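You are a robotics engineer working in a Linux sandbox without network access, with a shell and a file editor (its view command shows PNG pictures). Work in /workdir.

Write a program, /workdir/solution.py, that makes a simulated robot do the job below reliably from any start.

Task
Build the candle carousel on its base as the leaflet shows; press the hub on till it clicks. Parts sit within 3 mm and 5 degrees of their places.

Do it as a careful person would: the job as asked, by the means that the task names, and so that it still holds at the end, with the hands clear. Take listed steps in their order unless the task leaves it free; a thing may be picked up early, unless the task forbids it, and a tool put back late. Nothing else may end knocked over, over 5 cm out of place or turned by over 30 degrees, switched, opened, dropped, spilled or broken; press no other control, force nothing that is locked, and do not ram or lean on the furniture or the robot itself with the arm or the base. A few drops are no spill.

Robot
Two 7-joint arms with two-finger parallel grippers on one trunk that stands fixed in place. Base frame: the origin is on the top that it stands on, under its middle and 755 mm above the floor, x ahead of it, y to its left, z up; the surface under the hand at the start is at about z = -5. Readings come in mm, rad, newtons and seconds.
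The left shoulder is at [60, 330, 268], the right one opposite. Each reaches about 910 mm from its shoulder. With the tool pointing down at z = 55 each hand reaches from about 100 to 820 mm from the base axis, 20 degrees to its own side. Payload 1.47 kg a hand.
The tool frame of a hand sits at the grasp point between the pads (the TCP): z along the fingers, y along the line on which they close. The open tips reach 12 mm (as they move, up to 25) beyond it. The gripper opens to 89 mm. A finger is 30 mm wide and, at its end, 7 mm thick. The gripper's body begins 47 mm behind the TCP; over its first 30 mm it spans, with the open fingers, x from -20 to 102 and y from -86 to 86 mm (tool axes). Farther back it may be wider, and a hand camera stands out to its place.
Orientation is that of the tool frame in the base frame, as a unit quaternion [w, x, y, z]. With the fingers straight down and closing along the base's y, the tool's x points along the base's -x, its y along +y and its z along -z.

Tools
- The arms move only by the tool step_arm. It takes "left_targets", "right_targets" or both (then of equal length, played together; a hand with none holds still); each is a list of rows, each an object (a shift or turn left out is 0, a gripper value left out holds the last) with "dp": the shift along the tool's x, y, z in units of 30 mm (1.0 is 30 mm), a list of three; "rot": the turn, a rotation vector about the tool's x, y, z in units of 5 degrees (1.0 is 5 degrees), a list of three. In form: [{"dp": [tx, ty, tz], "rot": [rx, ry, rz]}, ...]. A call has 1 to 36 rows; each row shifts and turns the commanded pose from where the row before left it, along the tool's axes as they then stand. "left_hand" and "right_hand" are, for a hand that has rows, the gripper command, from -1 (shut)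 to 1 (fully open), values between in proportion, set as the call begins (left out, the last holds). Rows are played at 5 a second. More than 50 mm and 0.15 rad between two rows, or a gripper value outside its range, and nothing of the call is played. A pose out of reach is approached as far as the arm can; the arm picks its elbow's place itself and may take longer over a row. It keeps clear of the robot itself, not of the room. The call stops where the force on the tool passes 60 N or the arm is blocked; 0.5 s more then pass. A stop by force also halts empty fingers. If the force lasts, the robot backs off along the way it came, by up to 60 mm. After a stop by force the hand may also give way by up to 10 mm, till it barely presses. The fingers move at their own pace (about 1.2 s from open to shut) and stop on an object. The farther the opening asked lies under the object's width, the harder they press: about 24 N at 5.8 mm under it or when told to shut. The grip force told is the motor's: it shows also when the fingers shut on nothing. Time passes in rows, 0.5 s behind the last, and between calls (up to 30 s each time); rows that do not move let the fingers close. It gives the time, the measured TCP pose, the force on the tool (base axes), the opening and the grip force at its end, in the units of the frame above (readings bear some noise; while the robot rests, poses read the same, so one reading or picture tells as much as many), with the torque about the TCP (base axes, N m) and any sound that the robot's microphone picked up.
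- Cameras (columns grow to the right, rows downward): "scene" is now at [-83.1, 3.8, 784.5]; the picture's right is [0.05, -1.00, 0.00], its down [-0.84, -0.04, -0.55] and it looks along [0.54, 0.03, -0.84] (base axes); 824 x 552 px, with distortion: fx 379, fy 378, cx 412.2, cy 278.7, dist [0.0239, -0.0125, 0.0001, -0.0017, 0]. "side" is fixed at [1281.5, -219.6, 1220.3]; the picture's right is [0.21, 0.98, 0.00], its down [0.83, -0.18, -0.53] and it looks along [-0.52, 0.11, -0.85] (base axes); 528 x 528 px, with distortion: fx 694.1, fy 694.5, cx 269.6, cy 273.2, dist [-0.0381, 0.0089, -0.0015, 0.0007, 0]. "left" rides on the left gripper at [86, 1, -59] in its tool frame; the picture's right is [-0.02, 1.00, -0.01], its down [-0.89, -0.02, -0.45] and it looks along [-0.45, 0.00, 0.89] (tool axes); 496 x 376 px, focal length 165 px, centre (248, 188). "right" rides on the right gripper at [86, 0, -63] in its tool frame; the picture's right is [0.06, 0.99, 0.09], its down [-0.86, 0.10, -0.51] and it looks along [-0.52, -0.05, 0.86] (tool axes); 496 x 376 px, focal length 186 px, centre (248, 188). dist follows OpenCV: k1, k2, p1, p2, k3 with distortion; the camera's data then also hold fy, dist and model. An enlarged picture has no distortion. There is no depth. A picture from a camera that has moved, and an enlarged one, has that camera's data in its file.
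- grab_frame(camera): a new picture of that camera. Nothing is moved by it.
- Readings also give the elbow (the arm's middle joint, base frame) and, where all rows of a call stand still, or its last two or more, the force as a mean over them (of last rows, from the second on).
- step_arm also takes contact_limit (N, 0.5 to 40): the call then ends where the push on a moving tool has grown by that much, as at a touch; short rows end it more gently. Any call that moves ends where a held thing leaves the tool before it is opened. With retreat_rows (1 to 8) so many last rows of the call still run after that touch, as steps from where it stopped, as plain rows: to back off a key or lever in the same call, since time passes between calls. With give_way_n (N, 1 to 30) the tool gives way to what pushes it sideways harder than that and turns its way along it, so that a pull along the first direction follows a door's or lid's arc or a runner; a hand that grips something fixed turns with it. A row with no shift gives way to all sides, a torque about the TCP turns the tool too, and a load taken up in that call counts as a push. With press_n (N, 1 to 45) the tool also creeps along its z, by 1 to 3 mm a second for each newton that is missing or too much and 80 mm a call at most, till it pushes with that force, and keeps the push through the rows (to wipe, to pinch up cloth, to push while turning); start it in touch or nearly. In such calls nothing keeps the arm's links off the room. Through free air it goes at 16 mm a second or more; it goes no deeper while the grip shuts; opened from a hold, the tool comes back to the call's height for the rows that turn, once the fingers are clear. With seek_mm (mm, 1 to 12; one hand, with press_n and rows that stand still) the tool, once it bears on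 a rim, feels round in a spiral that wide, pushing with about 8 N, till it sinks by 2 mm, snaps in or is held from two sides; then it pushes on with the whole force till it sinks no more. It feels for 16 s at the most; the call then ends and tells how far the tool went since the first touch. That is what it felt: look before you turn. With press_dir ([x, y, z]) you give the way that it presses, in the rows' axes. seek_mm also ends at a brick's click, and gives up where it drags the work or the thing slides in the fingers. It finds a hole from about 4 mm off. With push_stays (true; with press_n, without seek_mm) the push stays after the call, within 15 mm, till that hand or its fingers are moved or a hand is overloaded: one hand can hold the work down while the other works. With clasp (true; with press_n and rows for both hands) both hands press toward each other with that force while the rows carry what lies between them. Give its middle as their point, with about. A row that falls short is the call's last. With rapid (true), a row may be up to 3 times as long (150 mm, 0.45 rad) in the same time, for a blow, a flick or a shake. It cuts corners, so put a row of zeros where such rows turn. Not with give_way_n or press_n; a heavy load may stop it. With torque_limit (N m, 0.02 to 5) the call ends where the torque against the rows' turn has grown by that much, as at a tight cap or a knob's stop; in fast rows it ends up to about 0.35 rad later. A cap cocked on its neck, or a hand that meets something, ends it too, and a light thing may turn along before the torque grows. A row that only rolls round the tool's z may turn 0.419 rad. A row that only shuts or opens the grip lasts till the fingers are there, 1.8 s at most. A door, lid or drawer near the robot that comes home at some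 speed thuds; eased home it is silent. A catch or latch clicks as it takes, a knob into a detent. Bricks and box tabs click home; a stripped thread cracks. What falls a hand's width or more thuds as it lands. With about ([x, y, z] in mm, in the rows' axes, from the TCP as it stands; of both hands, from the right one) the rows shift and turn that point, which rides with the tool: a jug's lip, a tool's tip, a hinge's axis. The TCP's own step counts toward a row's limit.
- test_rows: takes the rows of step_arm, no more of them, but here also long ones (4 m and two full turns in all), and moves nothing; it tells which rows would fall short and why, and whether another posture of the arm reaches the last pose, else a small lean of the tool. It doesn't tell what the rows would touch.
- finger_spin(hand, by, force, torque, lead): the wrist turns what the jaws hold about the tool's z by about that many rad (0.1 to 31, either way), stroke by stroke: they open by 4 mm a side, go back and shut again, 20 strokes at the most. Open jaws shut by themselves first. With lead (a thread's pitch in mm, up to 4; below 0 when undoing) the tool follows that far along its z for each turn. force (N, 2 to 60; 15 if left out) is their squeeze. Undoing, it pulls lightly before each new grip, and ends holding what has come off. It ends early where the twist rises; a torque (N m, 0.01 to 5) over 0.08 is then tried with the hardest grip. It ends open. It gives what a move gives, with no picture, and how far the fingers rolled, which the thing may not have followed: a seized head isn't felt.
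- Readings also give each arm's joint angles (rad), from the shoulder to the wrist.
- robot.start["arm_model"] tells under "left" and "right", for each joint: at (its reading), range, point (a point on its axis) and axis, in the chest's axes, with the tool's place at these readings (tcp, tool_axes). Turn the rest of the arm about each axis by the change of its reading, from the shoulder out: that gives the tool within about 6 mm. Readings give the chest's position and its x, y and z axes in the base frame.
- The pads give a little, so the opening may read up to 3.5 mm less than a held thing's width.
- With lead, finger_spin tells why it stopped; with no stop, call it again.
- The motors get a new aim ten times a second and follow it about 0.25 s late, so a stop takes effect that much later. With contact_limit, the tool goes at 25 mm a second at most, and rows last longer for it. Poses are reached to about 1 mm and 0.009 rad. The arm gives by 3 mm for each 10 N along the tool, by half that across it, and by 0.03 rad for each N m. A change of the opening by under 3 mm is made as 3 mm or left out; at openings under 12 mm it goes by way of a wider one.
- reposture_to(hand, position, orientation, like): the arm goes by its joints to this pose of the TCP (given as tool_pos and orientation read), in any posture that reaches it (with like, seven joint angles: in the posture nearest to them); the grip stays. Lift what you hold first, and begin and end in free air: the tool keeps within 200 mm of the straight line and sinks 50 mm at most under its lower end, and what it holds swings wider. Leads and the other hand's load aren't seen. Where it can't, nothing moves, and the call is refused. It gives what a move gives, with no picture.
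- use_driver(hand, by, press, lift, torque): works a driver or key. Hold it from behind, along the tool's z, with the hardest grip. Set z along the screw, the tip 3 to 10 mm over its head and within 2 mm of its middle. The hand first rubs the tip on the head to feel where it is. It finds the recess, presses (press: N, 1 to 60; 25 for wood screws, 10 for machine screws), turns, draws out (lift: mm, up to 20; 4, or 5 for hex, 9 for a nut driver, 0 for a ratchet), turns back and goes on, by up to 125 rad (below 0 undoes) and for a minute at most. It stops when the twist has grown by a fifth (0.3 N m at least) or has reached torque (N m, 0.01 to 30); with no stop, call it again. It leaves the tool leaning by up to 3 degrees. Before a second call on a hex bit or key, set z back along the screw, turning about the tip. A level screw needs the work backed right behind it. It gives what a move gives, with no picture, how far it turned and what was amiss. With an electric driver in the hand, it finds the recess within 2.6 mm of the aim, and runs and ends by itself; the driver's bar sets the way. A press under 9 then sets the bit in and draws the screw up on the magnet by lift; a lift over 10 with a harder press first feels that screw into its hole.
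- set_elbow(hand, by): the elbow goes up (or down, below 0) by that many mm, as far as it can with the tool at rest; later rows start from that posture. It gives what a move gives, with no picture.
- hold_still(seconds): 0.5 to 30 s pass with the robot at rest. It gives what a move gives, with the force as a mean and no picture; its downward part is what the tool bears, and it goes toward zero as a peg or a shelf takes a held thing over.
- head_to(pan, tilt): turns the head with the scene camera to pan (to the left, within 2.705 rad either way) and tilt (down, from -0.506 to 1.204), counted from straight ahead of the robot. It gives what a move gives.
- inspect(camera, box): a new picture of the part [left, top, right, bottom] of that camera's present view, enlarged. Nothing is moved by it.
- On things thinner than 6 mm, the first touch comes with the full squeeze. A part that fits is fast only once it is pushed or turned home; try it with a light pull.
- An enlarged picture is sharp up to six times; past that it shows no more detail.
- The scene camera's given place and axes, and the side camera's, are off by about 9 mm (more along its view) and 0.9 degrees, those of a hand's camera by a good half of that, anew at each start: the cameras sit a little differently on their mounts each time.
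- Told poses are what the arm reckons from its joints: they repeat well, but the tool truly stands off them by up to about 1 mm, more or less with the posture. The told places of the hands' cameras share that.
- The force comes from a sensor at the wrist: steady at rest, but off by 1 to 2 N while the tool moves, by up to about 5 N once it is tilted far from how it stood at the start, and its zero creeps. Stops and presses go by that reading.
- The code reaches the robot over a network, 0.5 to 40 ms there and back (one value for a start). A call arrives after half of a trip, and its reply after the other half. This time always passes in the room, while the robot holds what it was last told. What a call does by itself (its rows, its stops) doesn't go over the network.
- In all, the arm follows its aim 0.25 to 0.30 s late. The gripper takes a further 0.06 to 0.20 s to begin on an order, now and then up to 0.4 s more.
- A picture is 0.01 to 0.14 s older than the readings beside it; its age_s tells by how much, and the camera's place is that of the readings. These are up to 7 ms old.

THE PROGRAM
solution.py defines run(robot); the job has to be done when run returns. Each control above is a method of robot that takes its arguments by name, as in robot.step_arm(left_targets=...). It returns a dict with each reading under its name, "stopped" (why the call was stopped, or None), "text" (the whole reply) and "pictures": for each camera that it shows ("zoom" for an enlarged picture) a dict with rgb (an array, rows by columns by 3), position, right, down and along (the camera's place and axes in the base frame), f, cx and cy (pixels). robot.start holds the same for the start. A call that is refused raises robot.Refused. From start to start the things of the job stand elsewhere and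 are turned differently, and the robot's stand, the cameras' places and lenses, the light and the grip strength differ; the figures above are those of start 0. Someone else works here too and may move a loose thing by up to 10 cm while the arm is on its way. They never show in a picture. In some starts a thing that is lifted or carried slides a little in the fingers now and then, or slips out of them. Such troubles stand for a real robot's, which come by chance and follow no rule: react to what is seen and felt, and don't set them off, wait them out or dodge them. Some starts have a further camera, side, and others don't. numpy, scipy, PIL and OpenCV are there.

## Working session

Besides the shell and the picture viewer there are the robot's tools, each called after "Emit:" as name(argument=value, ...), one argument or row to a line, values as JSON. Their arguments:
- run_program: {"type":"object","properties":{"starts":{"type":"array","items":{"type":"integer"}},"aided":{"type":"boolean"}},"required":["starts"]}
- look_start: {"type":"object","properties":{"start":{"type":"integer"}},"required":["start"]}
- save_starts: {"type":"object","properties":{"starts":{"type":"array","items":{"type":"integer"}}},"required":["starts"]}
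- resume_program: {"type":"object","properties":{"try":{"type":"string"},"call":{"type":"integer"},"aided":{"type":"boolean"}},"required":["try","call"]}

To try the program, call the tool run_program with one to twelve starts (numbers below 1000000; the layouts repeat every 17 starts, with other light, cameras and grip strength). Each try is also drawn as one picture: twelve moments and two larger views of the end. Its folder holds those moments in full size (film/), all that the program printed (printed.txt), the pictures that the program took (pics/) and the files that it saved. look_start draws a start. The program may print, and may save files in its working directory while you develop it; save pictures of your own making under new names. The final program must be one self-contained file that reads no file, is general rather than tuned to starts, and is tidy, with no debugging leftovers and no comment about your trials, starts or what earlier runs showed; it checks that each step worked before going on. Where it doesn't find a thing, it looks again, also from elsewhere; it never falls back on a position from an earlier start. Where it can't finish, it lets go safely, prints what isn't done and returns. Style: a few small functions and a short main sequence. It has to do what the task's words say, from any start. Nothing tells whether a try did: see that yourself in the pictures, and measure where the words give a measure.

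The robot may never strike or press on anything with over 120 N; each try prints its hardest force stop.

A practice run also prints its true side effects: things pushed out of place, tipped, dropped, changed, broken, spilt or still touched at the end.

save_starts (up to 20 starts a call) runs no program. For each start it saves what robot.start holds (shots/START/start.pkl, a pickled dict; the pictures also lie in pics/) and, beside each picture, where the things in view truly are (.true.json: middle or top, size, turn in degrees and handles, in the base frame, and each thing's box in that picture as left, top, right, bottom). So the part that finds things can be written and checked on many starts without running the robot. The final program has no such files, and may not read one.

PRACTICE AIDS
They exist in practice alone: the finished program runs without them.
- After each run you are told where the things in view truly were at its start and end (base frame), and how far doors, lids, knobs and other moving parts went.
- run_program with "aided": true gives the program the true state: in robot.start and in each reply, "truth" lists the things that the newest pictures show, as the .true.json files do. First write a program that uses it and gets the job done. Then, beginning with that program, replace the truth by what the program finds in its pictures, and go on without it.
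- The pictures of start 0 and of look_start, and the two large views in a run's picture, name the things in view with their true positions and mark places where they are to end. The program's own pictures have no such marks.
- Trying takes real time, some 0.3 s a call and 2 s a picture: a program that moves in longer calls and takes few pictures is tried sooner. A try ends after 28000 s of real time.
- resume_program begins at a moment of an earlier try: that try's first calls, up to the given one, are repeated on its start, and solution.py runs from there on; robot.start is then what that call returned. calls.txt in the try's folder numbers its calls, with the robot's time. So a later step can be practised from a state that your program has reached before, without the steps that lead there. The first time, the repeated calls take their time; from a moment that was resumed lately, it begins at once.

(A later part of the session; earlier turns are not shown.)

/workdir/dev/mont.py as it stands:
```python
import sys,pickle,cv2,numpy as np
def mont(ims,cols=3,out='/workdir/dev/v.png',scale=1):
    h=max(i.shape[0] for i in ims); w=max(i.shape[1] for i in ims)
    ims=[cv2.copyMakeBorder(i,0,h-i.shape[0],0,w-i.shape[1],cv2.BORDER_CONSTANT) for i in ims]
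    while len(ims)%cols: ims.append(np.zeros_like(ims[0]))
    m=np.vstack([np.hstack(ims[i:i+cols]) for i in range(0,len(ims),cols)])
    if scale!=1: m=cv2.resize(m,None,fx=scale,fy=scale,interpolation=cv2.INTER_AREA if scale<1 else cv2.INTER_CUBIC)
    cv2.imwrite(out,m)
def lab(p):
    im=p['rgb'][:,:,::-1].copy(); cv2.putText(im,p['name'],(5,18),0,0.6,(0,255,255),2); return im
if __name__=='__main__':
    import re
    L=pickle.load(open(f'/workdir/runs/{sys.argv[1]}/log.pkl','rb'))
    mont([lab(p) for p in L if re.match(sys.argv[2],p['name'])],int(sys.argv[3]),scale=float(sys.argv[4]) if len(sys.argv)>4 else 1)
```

View /workdir/start0/pics/000_scene.png

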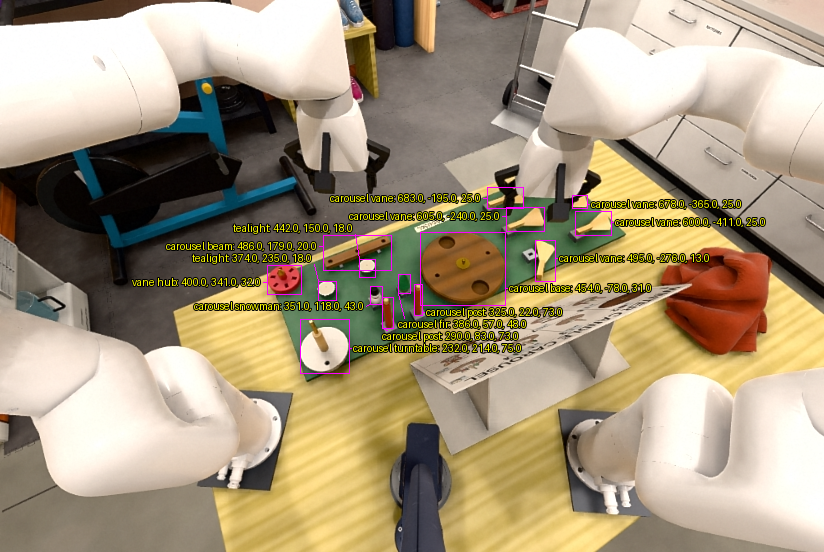

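```bash
cd /workdir; cat dev/all_truth.txt | cut -c1-150 | head -330
```

```text
== start 0 ['scene', 'right', 'left', 'side'] [433.9, 162.9, 296.2] [424.6, -184.8, 263.7] [('scene', (552, 824, 3), 379.0), ('right', (376, 496, 3), 
   carousel base [454.0, -78.0, 31.0] [200.0, 200.0, 48.0] -59.0 0 [7.0, 55.0] {}
   carousel beam [486.0, 179.0, 20.0] [170.0, 24.0, 12.0] -60.0 0 [14.0, 26.0] {}
   carousel fir [386.0, 57.0, 48.0] [28.0, 28.0, 73.0] 120.0 0 [12.0, 85.0] {}
   carousel post [325.0, 22.0, 73.0] [16.0, 16.0, 124.0] 120.0 0 [11.0, 135.0] {}
   carousel post [290.0, 83.0, 73.0] [16.0, 16.0, 124.0] 120.0 0 [11.0, 135.0] {}
   carousel snowman [351.0, 118.0, 43.0] [27.0, 27.0, 63.0] 120.0 0 [12.0, 75.0] {}
   carousel turntable [232.0, 214.0, 75.0] [100.0, 100.0, 136.0] -160.0 0 [7.0, 143.0] {}
   carousel vane [683.0, -195.0, 25.0] [107.0, 46.0, 35.0] -60.0 3 [4.0, 45.0] {}
   carousel vane [605.0, -240.0, 25.0] [107.0, 46.0, 35.0] -60.0 3 [4.0, 45.0] {}
   carousel vane [495.0, -276.0, 13.0] [107.0, 46.0, 35.0] -15.0 19 [-12.0, 37.0] {}
   carousel vane [780.0, -277.0, 15.0] [107.0, 46.0, 35.0] 148.0 6 [-7.0, 38.0] {}
   carousel vane [678.0, -365.0, 25.0] [107.0, 46.0, 35.0] -60.0 3 [4.0, 45.0] {}
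   carousel vane [600.0, -411.0, 25.0] [107.0, 46.0, 35.0] -60.0 3 [4.0, 45.0] {}
   tealight [442.0, 150.0, 18.0] [38.0, 38.0, 22.0] -94.0 0 [7.0, 29.0] {}
   tealight [374.0, 235.0, 18.0] [38.0, 38.0, 22.0] 17.0 0 [7.0, 29.0] {}
   vane hub [400.0, 341.0, 32.0] [74.0, 74.0, 50.0] -91.0 0 [7.0, 57.0] {}
== start 1 ['scene', 'right', 'left', 'side'] [384.1, 76.5, 316.3] [404.2, -225.4, 311.4] [('scene', (552, 824, 3), 387.4), ('right', (376, 496, 3), 1
   carousel base [513.0, -173.0, 36.0] [200.0, 200.0, 48.0] 81.0 0 [12.0, 60.0] {}
   carousel beam [668.0, 40.0, 25.0] [170.0, 24.0, 12.0] -101.0 0 [19.0, 31.0] {}
   carousel fir [542.0, -24.0, 48.0] [28.0, 28.0, 73.0] 101.0 0 [12.0, 85.0] {}
   carousel post [451.0, 10.0, 77.0] [16.0, 16.0, 124.0] -43.0 0 [15.0, 139.0] {}
   carousel post [461.0, 79.0, 77.0] [16.0, 16.0, 124.0] 82.0 0 [15.0, 139.0] {}
   carousel snowman [502.0, 51.0, 43.0] [27.0, 27.0, 63.0] -129.0 0 [12.0, 75.0] {}
   carousel turntable [522.0, 174.0, 80.0] [100.0, 100.0, 136.0] -180.0 0 [12.0, 148.0] {}
   carousel vane [595.0, -383.0, 29.0] [107.0, 46.0, 35.0] -98.0 3 [8.0, 49.0] {}
   carousel vane [506.0, -370.0, 29.0] [107.0, 46.0, 35.0] -98.0 3 [8.0, 49.0] {}
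   carousel vane [417.0, -356.0, 29.0] [107.0, 46.0, 35.0] -98.0 3 [8.0, 49.0] {}
   carousel vane [574.0, -526.0, 29.0] [107.0, 46.0, 35.0] -98.0 3 [8.0, 49.0] {}
   carousel vane [485.0, -513.0, 29.0] [107.0, 46.0, 35.0] -98.0 3 [8.0, 49.0] {}
   carousel vane [396.0, -500.0, 29.0] [107.0, 46.0, 35.0] -98.0 3 [8.0, 49.0] {}
   tealight [602.0, -1.0, 22.0] [38.0, 38.0, 22.0] 107.0 0 [12.0, 33.0] {}
   tealight [618.0, 109.0, 22.0] [38.0, 38.0, 22.0] -147.0 0 [12.0, 33.0] {}
   vane hub [702.0, 238.0, 37.0] [74.0, 74.0, 50.0] 161.0 0 [12.0, 62.0] {}
== start 2 ['scene', 'right', 'left', 'side'] [373.2, 120.1, 367.8] [345.6, -184.2, 334.3] [('scene', (552, 824, 3), 403.4), ('right', (376, 496, 3), 
   carousel base [502.0, -71.0, 33.0] [200.0, 200.0, 48.0] -168.0 0 [9.0, 57.0] {}
   carousel beam [611.0, 187.0, 22.0] [170.0, 24.0, 12.0] 116.0 0 [16.0, 28.0] {}
   carousel fir [704.0, -76.0, 45.0] [28.0, 28.0, 73.0] -145.0 0 [9.0, 82.0] {}
   carousel post [422.0, 71.0, 74.0] [16.0, 16.0, 124.0] 82.0 0 [12.0, 136.0] {}
   carousel post [407.0, 140.0, 74.0] [16.0, 16.0, 124.0] 28.0 0 [12.0, 136.0] {}
   carousel snowman [671.0, 32.0, 40.0] [27.0, 27.0, 63.0] 131.0 0 [9.0, 72.0] {}
   carousel turntable [435.0, 337.0, 77.0] [100.0, 100.0, 136.0] -69.0 0 [9.0, 145.0] {}
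   carousel vane [726.0, -211.0, 17.0] [107.0, 46.0, 35.0] 124.0 7 [-5.0, 39.0] {}
   carousel vane [606.0, -265.0, 26.0] [107.0, 46.0, 35.0] -78.0 3 [5.0, 47.0] {}
   carousel vane [465.0, -316.0, 10.0] [107.0, 46.0, 35.0] -79.0 12 [-17.0, 37.0] {}
   carousel vane [725.0, -388.0, 26.0] [107.0, 46.0, 35.0] -78.0 3 [5.0, 46.0] {}
   carousel vane [637.0, -407.0, 26.0] [107.0, 46.0, 35.0] -78.0 3 [5.0, 46.0] {}
   carousel vane [549.0, -425.0, 26.0] [107.0, 46.0, 35.0] -78.0 3 [5.0, 46.0] {}
   tealight [569.0, 168.0, 19.0] [38.0, 38.0, 22.0] 177.0 0 [9.0, 30.0] {}
   tealight [396.0, 182.0, 19.0] [38.0, 38.0, 22.0] -98.0 0 [9.0, 30.0] {}
   vane hub [584.0, 354.0, 34.0] [74.0, 74.0, 50.0] -178.0 0 [9.0, 59.0] {}
== start 3 ['scene', 'right', 'left', 'side'] [356.7, 162.7, 359.0] [375.6, -110.2, 342.6] [('scene', (552, 824, 3), 354.3), ('right', (376, 496, 3), 
   carousel base [463.0, -73.0, 27.0] [200.0, 200.0, 48.0] 131.0 0 [3.0, 51.0] {}
   carousel beam [431.0, 184.0, 16.0] [170.0, 24.0, 12.0] -59.0 0 [10.0, 22.0] {}
   carousel fir [338.0, 44.0, 44.0] [28.0, 28.0, 73.0] -160.0 0 [8.0, 81.0] {}
   carousel post [276.0, -28.0, 65.0] [16.0, 16.0, 124.0] 109.0 0 [3.0, 127.0] {}
   carousel post [231.0, 77.0, 65.0] [16.0, 16.0, 124.0] 32.0 0 [3.0, 127.0] {}
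   carousel snowman [367.0, 95.0, 15.0] [27.0, 27.0, 63.0] 83.0 96 [-4.0, 35.0] {}
   carousel turntable [205.0, 141.0, 71.0] [100.0, 100.0, 136.0] -133.0 0 [3.0, 139.0] {}
   carousel vane [673.0, -154.0, 20.0] [107.0, 46.0, 35.0] -50.0 3 [0.0, 41.0] {}
   carousel vane [604.0, -211.0, 20.0] [107.0, 46.0, 35.0] -50.0 3 [0.0, 41.0] {}
   carousel vane [535.0, -269.0, 20.0] [107.0, 46.0, 35.0] -50.0 3 [0.0, 41.0] {}
   carousel vane [766.0, -265.0, 20.0] [107.0, 46.0, 35.0] -50.0 3 [0.0, 41.0] {}
   carousel vane [697.0, -323.0, 20.0] [107.0, 46.0, 35.0] -50.0 3 [0.0, 41.0] {}
   carousel vane [628.0, -380.0, 20.0] [107.0, 46.0, 35.0] -50.0 3 [0.0, 41.0] {}
   tealight [367.0, 127.0, 14.0] [38.0, 38.0, 22.0] 177.0 0 [3.0, 25.0] {}
   tealight [331.0, 169.0, 14.0] [38.0, 38.0, 22.0] -50.0 0 [3.0, 25.0] {}
   vane hub [309.0, 338.0, 28.0] [74.0, 74.0, 50.0] 119.0 0 [3.0, 53.0] {}
== start 4 ['scene', 'right', 'left', 'side'] [443.5, 130.8, 275.5] [396.3, -238.5, 304.2] [('scene', (552, 824, 3), 368.0), ('right', (376, 496, 3), 
   carousel base [515.0, -101.0, 35.0] [200.0, 200.0, 48.0] 88.0 0 [11.0, 59.0] {}
   carousel beam [600.0, 154.0, 24.0] [170.0, 24.0, 12.0] 100.0 0 [18.0, 30.0] {}
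   carousel fir [436.0, 49.0, 48.0] [28.0, 28.0, 73.0] 8.0 0 [11.0, 84.0] {}
   carousel post [395.0, 61.0, 77.0] [16.0, 16.0, 124.0] 58.0 0 [15.0, 139.0] {}
   carousel post [382.0, 129.0, 77.0] [16.0, 16.0, 124.0] 100.0 0 [15.0, 139.0] {}
   carousel snowman [528.0, 96.0, 23.0] [27.0, 27.0, 63.0] 121.0 96 [4.0, 43.0] {}
   carousel turntable [351.0, 272.0, 79.0] [100.0, 100.0, 136.0] -148.0 0 [11.0, 147.0] {}
   carousel vane [705.0, -208.0, 13.0] [107.0, 46.0, 35.0] 100.0 32 [-16.0, 43.0] {}
   carousel vane [569.0, -281.0, 28.0] [107.0, 46.0, 35.0] -80.0 3 [8.0, 49.0] {}
   carousel vane [480.0, -297.0, 28.0] [107.0, 46.0, 35.0] -80.0 3 [8.0, 49.0] {}
   carousel vane [705.0, -420.0, 16.0] [107.0, 46.0, 35.0] 153.0 19 [-8.0, 41.0] {}
   carousel vane [595.0, -424.0, 28.0] [107.0, 46.0, 35.0] -80.0 3 [8.0, 49.0] {}
   carousel vane [506.0, -440.0, 28.0] [107.0, 46.0, 35.0] -80.0 3 [8.0, 49.0] {}
   tealight [675.0, -32.0, 18.0] [38.0, 38.0, 22.0] 133.0 35 [-6.0, 42.0] {}
   tealight [439.0, 214.0, 22.0] [38.0, 38.0, 22.0] 3.0 0 [11.0, 33.0] {}
   vane hub [512.0, 331.0, 36.0] [74.0, 74.0, 50.0] 123.0 0 [11.0, 61.0] {}
== start 5 ['scene', 'right', 'left', 'side'] [365.5, 140.6, 336.6] [335.5, -202.2, 346.7] [('scene', (552, 824, 3), 373.1), ('right', (376, 496, 3), 
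   carousel base [516.0, -74.0, 32.0] [200.0, 200.0, 48.0] -92.0 0 [8.0, 56.0] {}
   carousel beam [662.0, 136.0, 18.0] [170.0, 24.0, 12.0] 59.0 4 [7.0, 29.0] {}
   carousel fir [643.0, -148.0, 44.0] [28.0, 28.0, 73.0] -161.0 0 [8.0, 81.0] {}
   carousel post [423.0, 68.0, 70.0] [16.0, 16.0, 124.0] -126.0 0 [8.0, 132.0] {}
   carousel post [438.0, 161.0, 73.0] [16.0, 16.0, 124.0] -83.0 0 [11.0, 135.0] {}
   carousel snowman [664.0, -53.0, 39.0] [27.0, 27.0, 63.0] 133.0 0 [8.0, 71.0] {}
   carousel turntable [501.0, 325.0, 76.0] [100.0, 100.0, 136.0] 129.0 0 [8.0, 144.0] {}
   carousel vane [630.0, -279.0, 25.0] [107.0, 46.0, 35.0] -91.0 3 [4.0, 45.0] {}
   carousel vane [540.0, -277.0, 25.0] [107.0, 46.0, 35.0] -91.0 3 [4.0, 45.0] {}
   carousel vane [450.0, -276.0, 25.0] [107.0, 46.0, 35.0] -91.0 3 [4.0, 45.0] {}
   carousel vane [627.0, -424.0, 25.0] [107.0, 46.0, 35.0] -91.0 3 [4.0, 45.0] {}
   carousel vane [537.0, -422.0, 25.0] [107.0, 46.0, 35.0] -91.0 3 [4.0, 45.0] {}
   carousel vane [447.0, -421.0, 25.0] [107.0, 46.0, 35.0] -91.0 3 [4.0, 45.0] {}
   tealight [579.0, 141.0, 18.0] [38.0, 38.0, 22.0] 160.0 0 [8.0, 29.0] {}
   tealight [616.0, 264.0, 18.0] [38.0, 38.0, 22.0] 81.0 0 [8.0, 29.0] {}
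   vane hub [677.0, 333.0, 33.0] [74.0, 74.0, 50.0] -73.0 0 [8.0, 58.0] {}
== start 6 ['scene', 'right', 'left', 'side'] [366.3, 138.7, 342.2] [409.6, -216.1, 314.3] [('scene', (552, 824, 3), 358.0), ('right', (376, 496, 3), 
   carousel base [531.0, -133.0, 32.0] [200.0, 200.0, 48.0] -106.0 0 [8.0, 56.0] {}
   carousel beam [662.0, 94.0, 21.0] [170.0, 24.0, 12.0] -102.0 0 [15.0, 27.0] {}
   carousel fir [490.0, 49.0, 44.0] [28.0, 28.0, 73.0] -62.0 0 [8.0, 81.0] {}
   carousel post [449.0, 61.0, 73.0] [16.0, 16.0, 124.0] 86.0 0 [11.0, 135.0] {}
   carousel post [454.0, 131.0, 73.0] [16.0, 16.0, 124.0] -36.0 0 [11.0, 135.0] {}
   carousel snowman [583.0, 113.0, 39.0] [27.0, 27.0, 63.0] -175.0 0 [8.0, 71.0] {}
   carousel turntable [524.0, 272.0, 76.0] [100.0, 100.0, 136.0] 127.0 0 [8.0, 144.0] {}
   carousel vane [702.0, -166.0, 7.0] [107.0, 46.0, 35.0] -118.0 59 [-22.0, 36.0] {}
   carousel vane [530.0, -313.0, 25.0] [107.0, 46.0, 35.0] -94.0 3 [4.0, 45.0] {}
   carousel vane [242.0, -314.0, 4.0] [107.0, 46.0, 35.0] -34.0 33 [-32.0, 40.0] {}
   carousel vane [630.0, -375.0, 13.0] [107.0, 46.0, 35.0] -178.0 19 [-11.0, 37.0] {}
   carousel vane [519.0, -457.0, 25.0] [107.0, 46.0, 35.0] -94.0 3 [4.0, 45.0] {}
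   carousel vane [430.0, -451.0, 25.0] [107.0, 46.0, 35.0] -94.0 3 [4.0, 45.0] {}
   tealight [586.0, 59.0, 18.0] [38.0, 38.0, 22.0] -167.0 0 [8.0, 29.0] {}
   tealight [607.0, 154.0, 18.0] [38.0, 38.0, 22.0] -140.0 0 [8.0, 29.0] {}
   vane hub [670.0, 258.0, 33.0] [74.0, 74.0, 50.0] 52.0 0 [8.0, 58.0] {}
== start 7 ['scene', 'right', 'left', 'side'] [380.6, 92.2, 334.7] [349.3, -177.2, 329.4] [('scene', (552, 824, 3), 373.2), ('right', (376, 496, 3), 1
   carousel base [537.0, -116.0, 32.0] [200.0, 200.0, 48.0] 87.0 0 [8.0, 56.0] {}
   carousel beam [623.0, 145.0, 21.0] [170.0, 24.0, 12.0] -99.0 0 [15.0, 27.0] {}
   carousel fir [466.0, 2.0, 20.0] [28.0, 28.0, 73.0] 176.0 97 [-2.0, 41.0] {}
   carousel post [395.0, 76.0, 73.0] [16.0, 16.0, 124.0] 88.0 0 [11.0, 135.0] {}
   carousel post [398.0, 146.0, 73.0] [16.0, 16.0, 124.0] 0.0 0 [11.0, 135.0] {}
   carousel snowman [467.0, 144.0, 44.0] [27.0, 27.0, 63.0] 108.0 0 [12.0, 75.0] {}
   carousel turntable [450.0, 278.0, 76.0] [100.0, 100.0, 136.0] 103.0 0 [8.0, 144.0] {}
   carousel vane [582.0, -298.0, 25.0] [107.0, 46.0, 35.0] -92.0 3 [4.0, 45.0] {}
   carousel vane [492.0, -294.0, 25.0] [107.0, 46.0, 35.0] -92.0 3 [4.0, 45.0] {}
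   carousel vane [402.0, -291.0, 25.0] [107.0, 46.0, 35.0] -92.0 3 [4.0, 45.0] {}
   carousel vane [577.0, -443.0, 25.0] [107.0, 46.0, 35.0] -92.0 3 [4.0, 45.0] {}
   carousel vane [487.0, -439.0, 25.0] [107.0, 46.0, 35.0] -92.0 3 [4.0, 45.0] {}
   carousel vane [397.0, -436.0, 25.0] [107.0, 46.0, 35.0] -92.0 3 [4.0, 45.0] {}
   tealight [549.0, 129.0, 18.0] [38.0, 38.0, 22.0] -68.0 0 [8.0, 29.0] {}
   tealight [545.0, 207.0, 18.0] [38.0, 38.0, 22.0] -171.0 0 [8.0, 29.0] {}
   vane hub [637.0, 312.0, 33.0] [74.0, 74.0, 50.0] 144.0 0 [8.0, 58.0] {}
== start 8 ['scene', 'right', 'left', 'side'] [388.4, 52.8, 292.0] [399.8, -393.8, 316.6] [('scene', (552, 824, 3), 321.6), ('right', (376, 496, 3), 1
   carousel base [463.0, -225.0, 27.0] [200.0, 200.0, 48.0] 64.0 0 [3.0, 51.0] {}
   carousel beam [610.0, -51.0, 16.0] [170.0, 24.0, 12.0] 75.0 0 [10.0, 22.0] {}
   carousel fir [475.0, -86.0, 39.0] [28.0, 28.0, 73.0] -25.0 0 [3.0, 76.0] {}
   carousel post [385.0, -48.0, 68.0] [16.0, 16.0, 124.0] -45.0 0 [6.0, 130.0] {}
   carousel post [403.0, 20.0, 68.0] [16.0, 16.0, 124.0] 75.0 0 [6.0, 130.0] {}
   carousel snowman [471.0, 2.0, 39.0] [27.0, 27.0, 63.0] -178.0 0 [7.0, 70.0] {}
   carousel turntable [479.0, 188.0, 71.0] [100.0, 100.0, 136.0] -44.0 0 [3.0, 139.0] {}
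   carousel vane [556.0, -423.0, 5.0] [107.0, 46.0, 35.0] 82.0 9 [-20.0, 30.0] {}
   carousel vane [397.0, -431.0, 20.0] [107.0, 46.0, 35.0] -105.0 3 [0.0, 41.0] {}
   carousel vane [310.0, -408.0, 20.0] [107.0, 46.0, 35.0] -105.0 3 [-1.0, 41.0] {}
   carousel vane [446.0, -594.0, 20.0] [107.0, 46.0, 35.0] -105.0 3 [0.0, 41.0] {}
   carousel vane [359.0, -571.0, 20.0] [107.0, 46.0, 35.0] -105.0 3 [0.0, 41.0] {}
   carousel vane [272.0, -548.0, 20.0] [107.0, 46.0, 35.0] -105.0 3 [0.0, 41.0] {}
   tealight [535.0, -96.0, 14.0] [38.0, 38.0, 22.0] -50.0 0 [3.0, 24.0] {}
   tealight [568.0, 20.0, 14.0] [38.0, 38.0, 22.0] 135.0 0 [3.0, 24.0] {}
   vane hub [591.0, 115.0, 28.0] [74.0, 74.0, 50.0] -153.0 0 [3.0, 53.0] {}
== start 9 ['scene', 'right', 'left', 'side'] [419.2, 195.5, 365.6] [447.3, -119.9, 282.2] [('scene', (552, 824, 3), 419.8), ('right', (376, 496, 3), 
   carousel base [381.0, -40.0, 32.0] [200.0, 200.0, 48.0] 47.0 0 [8.0, 56.0] {}
   carousel beam [315.0, 208.0, 21.0] [170.0, 24.0, 12.0] -31.0 0 [15.0, 27.0] {}
   carousel fir [589.0, 3.0, 45.0] [28.0, 28.0, 73.0] 2.0 0 [8.0, 81.0] {}
   carousel post [244.0, -14.0, 70.0] [16.0, 16.0, 124.0] -24.0 0 [8.0, 132.0] {}
   carousel post [177.0, 52.0, 74.0] [16.0, 16.0, 124.0] 161.0 0 [12.0, 136.0] {}
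   carousel snowman [440.0, 152.0, 40.0] [27.0, 27.0, 63.0] 172.0 0 [8.0, 71.0] {}
   carousel turntable [84.0, 128.0, 76.0] [100.0, 100.0, 136.0] 156.0 0 [8.0, 144.0] {}
   carousel vane [637.0, -87.0, 25.0] [107.0, 46.0, 35.0] -41.0 3 [5.0, 46.0] {}
   carousel vane [578.0, -155.0, 25.0] [107.0, 46.0, 35.0] -41.0 3 [5.0, 46.0] {}
   carousel vane [518.0, -222.0, 25.0] [107.0, 46.0, 35.0] -41.0 3 [5.0, 46.0] {}
   carousel vane [746.0, -183.0, 25.0] [107.0, 46.0, 35.0] -41.0 3 [5.0, 46.0] {}
   carousel vane [687.0, -251.0, 25.0] [107.0, 46.0, 35.0] -41.0 3 [5.0, 46.0] {}
   carousel vane [627.0, -318.0, 25.0] [107.0, 46.0, 35.0] -41.0 3 [5.0, 46.0] {}
   tealight [493.0, 77.0, 19.0] [38.0, 38.0, 22.0] 39.0 0 [8.0, 30.0] {}
   tealight [250.0, 179.0, 19.0] [38.0, 38.0, 22.0] -36.0 0 [8.0, 30.0] {}
   vane hub [245.0, 319.0, 33.0] [74.0, 74.0, 50.0] 32.0 0 [8.0, 58.0] {}
== start 10 ['scene', 'right', 'left', 'side'] [421.7, 191.6, 312.2] [363.6, -146.2, 372.2] [('scene', (552, 824, 3), 383.6), ('right', (376, 496, 3),
   carousel base [485.0, -84.0, 35.0] [200.0, 200.0, 48.0] 29.0 0 [11.0, 59.0] {}
   carousel beam [572.0, 120.0, 24.0] [170.0, 24.0, 12.0] -105.0 0 [18.0, 30.0] {}
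   carousel fir [655.0, -86.0, 47.0] [28.0, 28.0, 73.0] -66.0 0 [11.0, 84.0] {}
   carousel post [375.0, 28.0, 76.0] [16.0, 16.0, 124.0] 91.0 0 [14.0, 138.0] {}
   carousel post [357.0, 95.0, 76.0] [16.0, 16.0, 124.0] 105.0 0 [14.0, 138.0] {}
   carousel snowman [478.0, 62.0, 23.0] [27.0, 27.0, 63.0] -137.0 96 [3.0, 42.0] {}
   carousel turntable [307.0, 222.0, 79.0] [100.0, 100.0, 136.0] -40.0 0 [11.0, 147.0] {}
   carousel vane [676.0, -195.0, 16.0] [107.0, 46.0, 35.0] 127.0 27 [-14.0, 46.0] {}
   carousel vane [575.0, -299.0, 28.0] [107.0, 46.0, 35.0] -75.0 3 [7.0, 49.0] {}
   carousel vane [376.0, -396.0, 8.0] [107.0, 46.0, 35.0] 31.0 33 [-28.0, 43.0] {}
   carousel vane [699.0, -416.0, 28.0] [107.0, 46.0, 35.0] -75.0 3 [8.0, 49.0] {}
   carousel vane [612.0, -439.0, 28.0] [107.0, 46.0, 35.0] -75.0 3 [8.0, 48.0] {}
   carousel vane [525.0, -462.0, 28.0] [107.0, 46.0, 35.0] -75.0 3 [8.0, 48.0] {}
   tealight [518.0, 107.0, 22.0] [38.0, 38.0, 22.0] 122.0 0 [11.0, 32.0] {}
   tealight [434.0, 202.0, 22.0] [38.0, 38.0, 22.0] 177.0 0 [11.0, 32.0] {}
   vane hub [528.0, 336.0, 36.0] [74.0, 74.0, 50.0] -174.0 0 [11.0, 61.0] {}
== start 11 ['scene', 'right', 'left', 'side'] [411.7, 211.9, 281.6] [361.2, -151.5, 341.3] [('scene', (552, 824, 3), 334.8), ('right', (376, 496, 3),
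   carousel base [437.0, -79.0, 32.0] [200.0, 200.0, 48.0] 111.0 0 [8.0, 56.0] {}
   carousel beam [439.0, 182.0, 21.0] [170.0, 24.0, 12.0] 97.0 0 [15.0, 27.0] {}
   carousel fir [329.0, 35.0, 44.0] [28.0, 28.0, 73.0] -140.0 0 [8.0, 81.0] {}
   carousel post [277.0, 36.0, 73.0] [16.0, 16.0, 124.0] 119.0 0 [11.0, 135.0] {}
   carousel post [243.0, 97.0, 73.0] [16.0, 16.0, 124.0] 115.0 0 [11.0, 135.0] {}
   carousel snowman [305.0, 131.0, 44.0] [27.0, 27.0, 63.0] 119.0 0 [12.0, 75.0] {}
   carousel turntable [193.0, 221.0, 76.0] [100.0, 100.0, 136.0] -147.0 0 [8.0, 144.0] {}
   carousel vane [666.0, -149.0, 10.0] [107.0, 46.0, 35.0] -114.0 32 [-20.0, 40.0] {}
   carousel vane [550.0, -233.0, 25.0] [107.0, 46.0, 35.0] -61.0 3 [4.0, 46.0] {}
   carousel vane [471.0, -276.0, 25.0] [107.0, 46.0, 35.0] -61.0 3 [4.0, 46.0] {}
   carousel vane [699.0, -317.0, 25.0] [107.0, 46.0, 35.0] -61.0 3 [5.0, 46.0] {}
   carousel vane [620.0, -360.0, 25.0] [107.0, 46.0, 35.0] -61.0 3 [5.0, 45.0] {}
   carousel vane [541.0, -403.0, 25.0] [107.0, 46.0, 35.0] -61.0 3 [5.0, 45.0] {}
   tealight [383.0, 150.0, 19.0] [38.0, 38.0, 22.0] 172.0 0 [8.0, 29.0] {}
   tealight [341.0, 207.0, 19.0] [38.0, 38.0, 22.0] -165.0 0 [8.0, 29.0] {}
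   vane hub [334.0, 340.0, 33.0] [74.0, 74.0, 50.0] -168.0 0 [8.0, 58.0] {}
== start 12 ['scene', 'right', 'left', 'side'] [371.5, 124.7, 359.8] [439.2, -145.6, 286.4] [('scene', (552, 824, 3), 336.1), ('right', (376, 496, 3),
   carousel base [441.0, -67.0, 30.0] [200.0, 200.0, 48.0] 137.0 0 [6.0, 54.0] {}
   carousel beam [415.0, 215.0, 19.0] [170.0, 24.0, 12.0] -48.0 0 [13.0, 25.0] {}
   carousel fir [309.0, 108.0, 43.0] [28.0, 28.0, 73.0] -133.0 0 [6.0, 79.0] {}
   carousel post [270.0, 24.0, 72.0] [16.0, 16.0, 124.0] 129.0 0 [10.0, 134.0] {}
   carousel post [226.0, 79.0, 72.0] [16.0, 16.0, 124.0] -26.0 0 [10.0, 134.0] {}
   carousel snowman [549.0, 68.0, 38.0] [27.0, 27.0, 63.0] -35.0 0 [6.0, 69.0] {}
   carousel turntable [189.0, 139.0, 74.0] [100.0, 100.0, 136.0] 177.0 0 [6.0, 142.0] {}
   carousel vane [655.0, -138.0, 24.0] [107.0, 46.0, 35.0] -51.0 3 [3.0, 44.0] {}
   carousel vane [585.0, -194.0, 24.0] [107.0, 46.0, 35.0] -51.0 3 [3.0, 44.0] {}
   carousel vane [485.0, -239.0, 16.0] [107.0, 46.0, 35.0] 21.0 7 [-7.0, 40.0] {}
   carousel vane [779.0, -243.0, 12.0] [107.0, 46.0, 35.0] -114.0 19 [-13.0, 36.0] {}
   carousel vane [675.0, -308.0, 24.0] [107.0, 46.0, 35.0] -51.0 3 [3.0, 44.0] {}
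   carousel vane [605.0, -364.0, 24.0] [107.0, 46.0, 35.0] -51.0 3 [3.0, 44.0] {}
   tealight [380.0, 164.0, 17.0] [38.0, 38.0, 22.0] 111.0 0 [6.0, 28.0] {}
   tealight [313.0, 203.0, 17.0] [38.0, 38.0, 22.0] 137.0 0 [6.0, 28.0] {}
   vane hub [249.0, 238.0, 31.0] [74.0, 74.0, 50.0] -158.0 0 [6.0, 56.0] {}
== start 13 ['scene', 'right', 'left', 'side'] [318.6, -34.2, 369.7] [324.3, -424.4, 358.6] [('scene', (552, 824, 3), 395.8), ('right', (376, 496, 3),
   carousel base [545.0, -363.0, 32.0] [200.0, 200.0, 48.0] 85.0 0 [8.0, 56.0] {}
   carousel beam [671.0, -131.0, 21.0] [170.0, 24.0, 12.0] -110.0 0 [15.0, 27.0] {}
   carousel fir [482.0, -93.0, 20.0] [28.0, 28.0, 73.0] -172.0 97 [-1.0, 42.0] {}
   carousel post [443.0, -146.0, 74.0] [16.0, 16.0, 124.0] 81.0 0 [12.0, 136.0] {}
   carousel post [454.0, -77.0, 74.0] [16.0, 16.0, 124.0] -134.0 0 [12.0, 136.0] {}
   carousel snowman [604.0, -198.0, 40.0] [27.0, 27.0, 63.0] 149.0 0 [8.0, 71.0] {}
   carousel turntable [495.0, 41.0, 76.0] [100.0, 100.0, 136.0] -141.0 0 [8.0, 144.0] {}
   carousel vane [582.0, -540.0, 25.0] [107.0, 46.0, 35.0] -99.0 3 [5.0, 46.0] {}
   carousel vane [493.0, -526.0, 25.0] [107.0, 46.0, 35.0] -99.0 3 [5.0, 46.0] {}
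   carousel vane [404.0, -511.0, 25.0] [107.0, 46.0, 35.0] -99.0 3 [5.0, 46.0] {}
   carousel vane [559.0, -683.0, 25.0] [107.0, 46.0, 35.0] -99.0 3 [5.0, 46.0] {}
   carousel vane [470.0, -669.0, 25.0] [107.0, 46.0, 35.0] -99.0 3 [5.0, 46.0] {}
   carousel vane [381.0, -654.0, 25.0] [107.0, 46.0, 35.0] -99.0 3 [5.0, 46.0] {}
   tealight [598.0, -130.0, 19.0] [38.0, 38.0, 22.0] -36.0 0 [8.0, 30.0] {}
   tealight [625.0, -26.0, 19.0] [38.0, 38.0, 22.0] -50.0 0 [8.0, 30.0] {}
   vane hub [703.0, 37.0, 33.0] [74.0, 74.0, 50.0] -162.0 0 [8.0, 58.0] {}
== start 14 ['scene', 'right', 'left', 'side'] [408.4, 217.1, 322.4] [372.6, -121.4, 357.2] [('scene', (552, 824, 3), 441.3), ('right', (376, 496, 3),
   carousel base [520.0, -91.0, 33.0] [200.0, 200.0, 48.0] 109.0 0 [9.0, 57.0] {}
   carousel beam [594.0, 155.0, 22.0] [170.0, 24.0, 12.0] 103.0 0 [16.0, 28.0] {}
   carousel fir [434.0, 59.0, 45.0] [28.0, 28.0, 73.0] 164.0 0 [9.0, 82.0] {}
   carousel post [394.0, 52.0, 74.0] [16.0, 16.0, 124.0] -32.0 0 [12.0, 136.0] {}
   carousel post [378.0, 120.0, 74.0] [16.0, 16.0, 124.0] 15.0 0 [12.0, 136.0] {}
   carousel snowman [528.0, 60.0, 40.0] [27.0, 27.0, 63.0] -180.0 0 [9.0, 72.0] {}
   carousel turntable [350.0, 239.0, 77.0] [100.0, 100.0, 136.0] -130.0 0 [9.0, 145.0] {}
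   carousel vane [678.0, -52.0, 12.0] [107.0, 46.0, 35.0] 108.0 3 [-9.0, 33.0] {}
   carousel vane [584.0, -281.0, 26.0] [107.0, 46.0, 35.0] -77.0 3 [5.0, 47.0] {}
   carousel vane [496.0, -301.0, 26.0] [107.0, 46.0, 35.0] -77.0 3 [5.0, 47.0] {}
   carousel vane [757.0, -375.0, 11.0] [107.0, 46.0, 35.0] -105.0 32 [-19.0, 41.0] {}
   carousel vane [617.0, -422.0, 26.0] [107.0, 46.0, 35.0] -77.0 3 [6.0, 46.0] {}
   carousel vane [531.0, -415.0, 24.0] [107.0, 46.0, 35.0] 60.0 3 [3.0, 45.0] {}
   tealight [510.0, 149.0, 20.0] [38.0, 38.0, 22.0] 29.0 0 [9.0, 30.0] {}
   tealight [479.0, 211.0, 20.0] [38.0, 38.0, 22.0] 9.0 0 [9.0, 30.0] {}
   vane hub [532.0, 336.0, 34.0] [74.0, 74.0, 50.0] 124.0 0 [9.0, 59.0] {}
== start 15 ['scene', 'right', 'left', 'side'] [369.3, 130.4, 347.4] [371.5, -123.4, 340.7] [('scene', (552, 824, 3), 346.1), ('right', (376, 496, 3),
   carousel base [449.0, -27.0, 35.0] [200.0, 200.0, 48.0] 140.0 0 [11.0, 59.0] {}
   carousel beam [414.0, 198.0, 24.0] [170.0, 24.0, 12.0] 128.0 0 [18.0, 30.0] {}
   carousel fir [304.0, 88.0, 48.0] [28.0, 28.0, 73.0] -109.0 0 [11.0, 84.0] {}
   carousel post [269.0, 44.0, 73.0] [16.0, 16.0, 124.0] -30.0 0 [11.0, 135.0] {}
   carousel post [232.0, 76.0, 77.0] [16.0, 16.0, 124.0] 128.0 0 [15.0, 139.0] {}
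   carousel snowman [545.0, 96.0, 31.0] [27.0, 27.0, 63.0] 21.0 0 [-1.0, 62.0] {}
   carousel turntable [130.0, 127.0, 76.0] [100.0, 100.0, 136.0] 103.0 12 [-4.0, 157.0] {}
   carousel vane [658.0, -147.0, 28.0] [107.0, 46.0, 35.0] -52.0 3 [8.0, 49.0] {}
   carousel vane [587.0, -202.0, 28.0] [107.0, 46.0, 35.0] -52.0 3 [8.0, 49.0] {}
   carousel vane [517.0, -257.0, 27.0] [107.0, 46.0, 35.0] -52.0 7 [2.0, 52.0] {}
   carousel vane [747.0, -261.0, 28.0] [107.0, 46.0, 35.0] -52.0 3 [8.0, 49.0] {}
   carousel vane [676.0, -317.0, 28.0] [107.0, 46.0, 35.0] -52.0 3 [8.0, 49.0] {}
   carousel vane [605.0, -371.0, 29.0] [107.0, 46.0, 35.0] -53.0 5 [7.0, 50.0] {}
   tealight [389.0, 100.0, 22.0] [38.0, 38.0, 22.0] -145.0 0 [11.0, 33.0] {}
   tealight [280.0, 178.0, 22.0] [38.0, 38.0, 22.0] -87.0 0 [11.0, 33.0] {}
   vane hub [242.0, 294.0, 36.0] [74.0, 74.0, 50.0] -172.0 0 [11.0, 61.0] {}
== start 16 ['scene', 'right', 'left', 'side'] [359.2, 155.2, 314.1] [446.8, -121.0, 262.0] [('scene', (552, 824, 3), 373.1), ('right', (376, 496, 3),
   carousel base [569.0, -32.0, 32.0] [200.0, 200.0, 48.0] 93.0 0 [8.0, 56.0] {}
   carousel beam [644.0, 200.0, 21.0] [170.0, 24.0, 12.0] -77.0 0 [15.0, 27.0] {}
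   carousel fir [512.0, 133.0, 49.0] [28.0, 28.0, 73.0] 100.0 0 [12.0, 85.0] {}
   carousel post [443.0, 121.0, 73.0] [16.0, 16.0, 124.0] 100.0 0 [11.0, 135.0] {}
   carousel post [430.0, 189.0, 73.0] [16.0, 16.0, 124.0] 101.0 0 [11.0, 135.0] {}
   carousel snowman [454.0, 229.0, 20.0] [27.0, 27.0, 63.0] 34.0 96 [2.0, 39.0] {}
   carousel turntable [442.0, 321.0, 76.0] [100.0, 100.0, 136.0] 40.0 0 [8.0, 144.0] {}
   carousel vane [755.0, -185.0, 10.0] [107.0, 46.0, 35.0] -124.0 32 [-20.0, 39.0] {}
   carousel vane [616.0, -221.0, 25.0] [107.0, 46.0, 35.0] -80.0 3 [4.0, 45.0] {}
   carousel vane [527.0, -237.0, 25.0] [107.0, 46.0, 35.0] -80.0 3 [4.0, 45.0] {}
   carousel vane [749.0, -337.0, 13.0] [107.0, 46.0, 35.0] -147.0 19 [-11.0, 37.0] {}
   carousel vane [641.0, -364.0, 25.0] [107.0, 46.0, 35.0] -80.0 3 [4.0, 45.0] {}
   carousel vane [506.0, -425.0, 9.0] [107.0, 46.0, 35.0] -68.0 31 [-20.0, 39.0] {}
   tealight [575.0, 173.0, 18.0] [38.0, 38.0, 22.0] -65.0 0 [8.0, 29.0] {}
   tealight [558.0, 267.0, 18.0] [38.0, 38.0, 22.0] -63.0 0 [8.0, 29.0] {}
   vane hub [607.0, 338.0, 33.0] [74.0, 74.0, 50.0] 62.0 0 [8.0, 58.0] {}
```

```bash
cd /workdir/dev; python3 mont.py 013_start0 '.*' 4 0.8; cat ../shots/0/pics/000_scene.true.json | head -c 1500; ls ../shots/0/pics
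```

```text
{"time_s": 0.0, "things": [{"name": "carousel base", "centre": [454.0, -78.0, 31.0], "size": [200.0, 200.0, 48.0], "yaw": -59.0, "tilt": 0, "foot_top_z": [7.0, 55.0], "box": [420, 232, 505, 305]}, {"name": "carousel turntable", "centre": [232.0, 214.0, 75.0], "size": [100.0, 100.0, 136.0], "yaw": -160.0, "tilt": 0, "foot_top_z": [7.0, 143.0], "box": [300, 319, 349, 373]}, {"name": "carousel fir", "centre": [386.0, 57.0, 48.0], "size": [28.0, 28.0, 73.0], "yaw": 120.0, "tilt": 0, "foot_top_z": [12.0, 85.0], "box": [398, 274, 410, 293]}, {"name": "carousel snowman", "centre": [351.0, 118.0, 43.0], "size": [27.0, 27.0, 63.0], "yaw": 120.0, "tilt": 0, "foot_top_z": [12.0, 75.0], "box": [370, 286, 382, 304]}, {"name": "tealight", "centre": [442.0, 150.0, 18.0], "size": [38.0, 38.0, 22.0], "yaw": -94.0, "tilt": 0, "foot_top_z": [7.0, 29.0], "box": [359, 259, 375, 277]}, {"name": "carousel post", "centre": [325.0, 22.0, 73.0], "size": [16.0, 16.0, 124.0], "yaw": 120.0, "tilt": 0, "foot_top_z": [11.0, 135.0], "box": [414, 284, 422, 315]}, {"name": "tealight", "centre": [374.0, 235.0, 18.0], "size": [38.0, 38.0, 22.0], "yaw": 17.0, "tilt": 0, "foot_top_z": [7.0, 29.0], "box": [318, 281, 336, 300]}, {"name": "carousel post", "centre": [290.0, 83.0, 73.0], "size": [16.0, 16.0, 124.0], "yaw": 120.0, "tilt": 0, "foot_top_z": [11.0, 135.0], "box": [382, 297, 393, 328]}, {"name": "carousel beam", "centre": [486.0, 179.0, 20.0], "size": [170.0, 24.0, 12.0], "yaw": -60.0, "tilt": 0, "foot_top000_left.json
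000_left.png
000_left.true.json
000_right.json
000_right.png
000_right.true.json
000_scene.json
000_scene.png
000_scene.true.json
000_side.json
000_side.png
000_side.true.json
```

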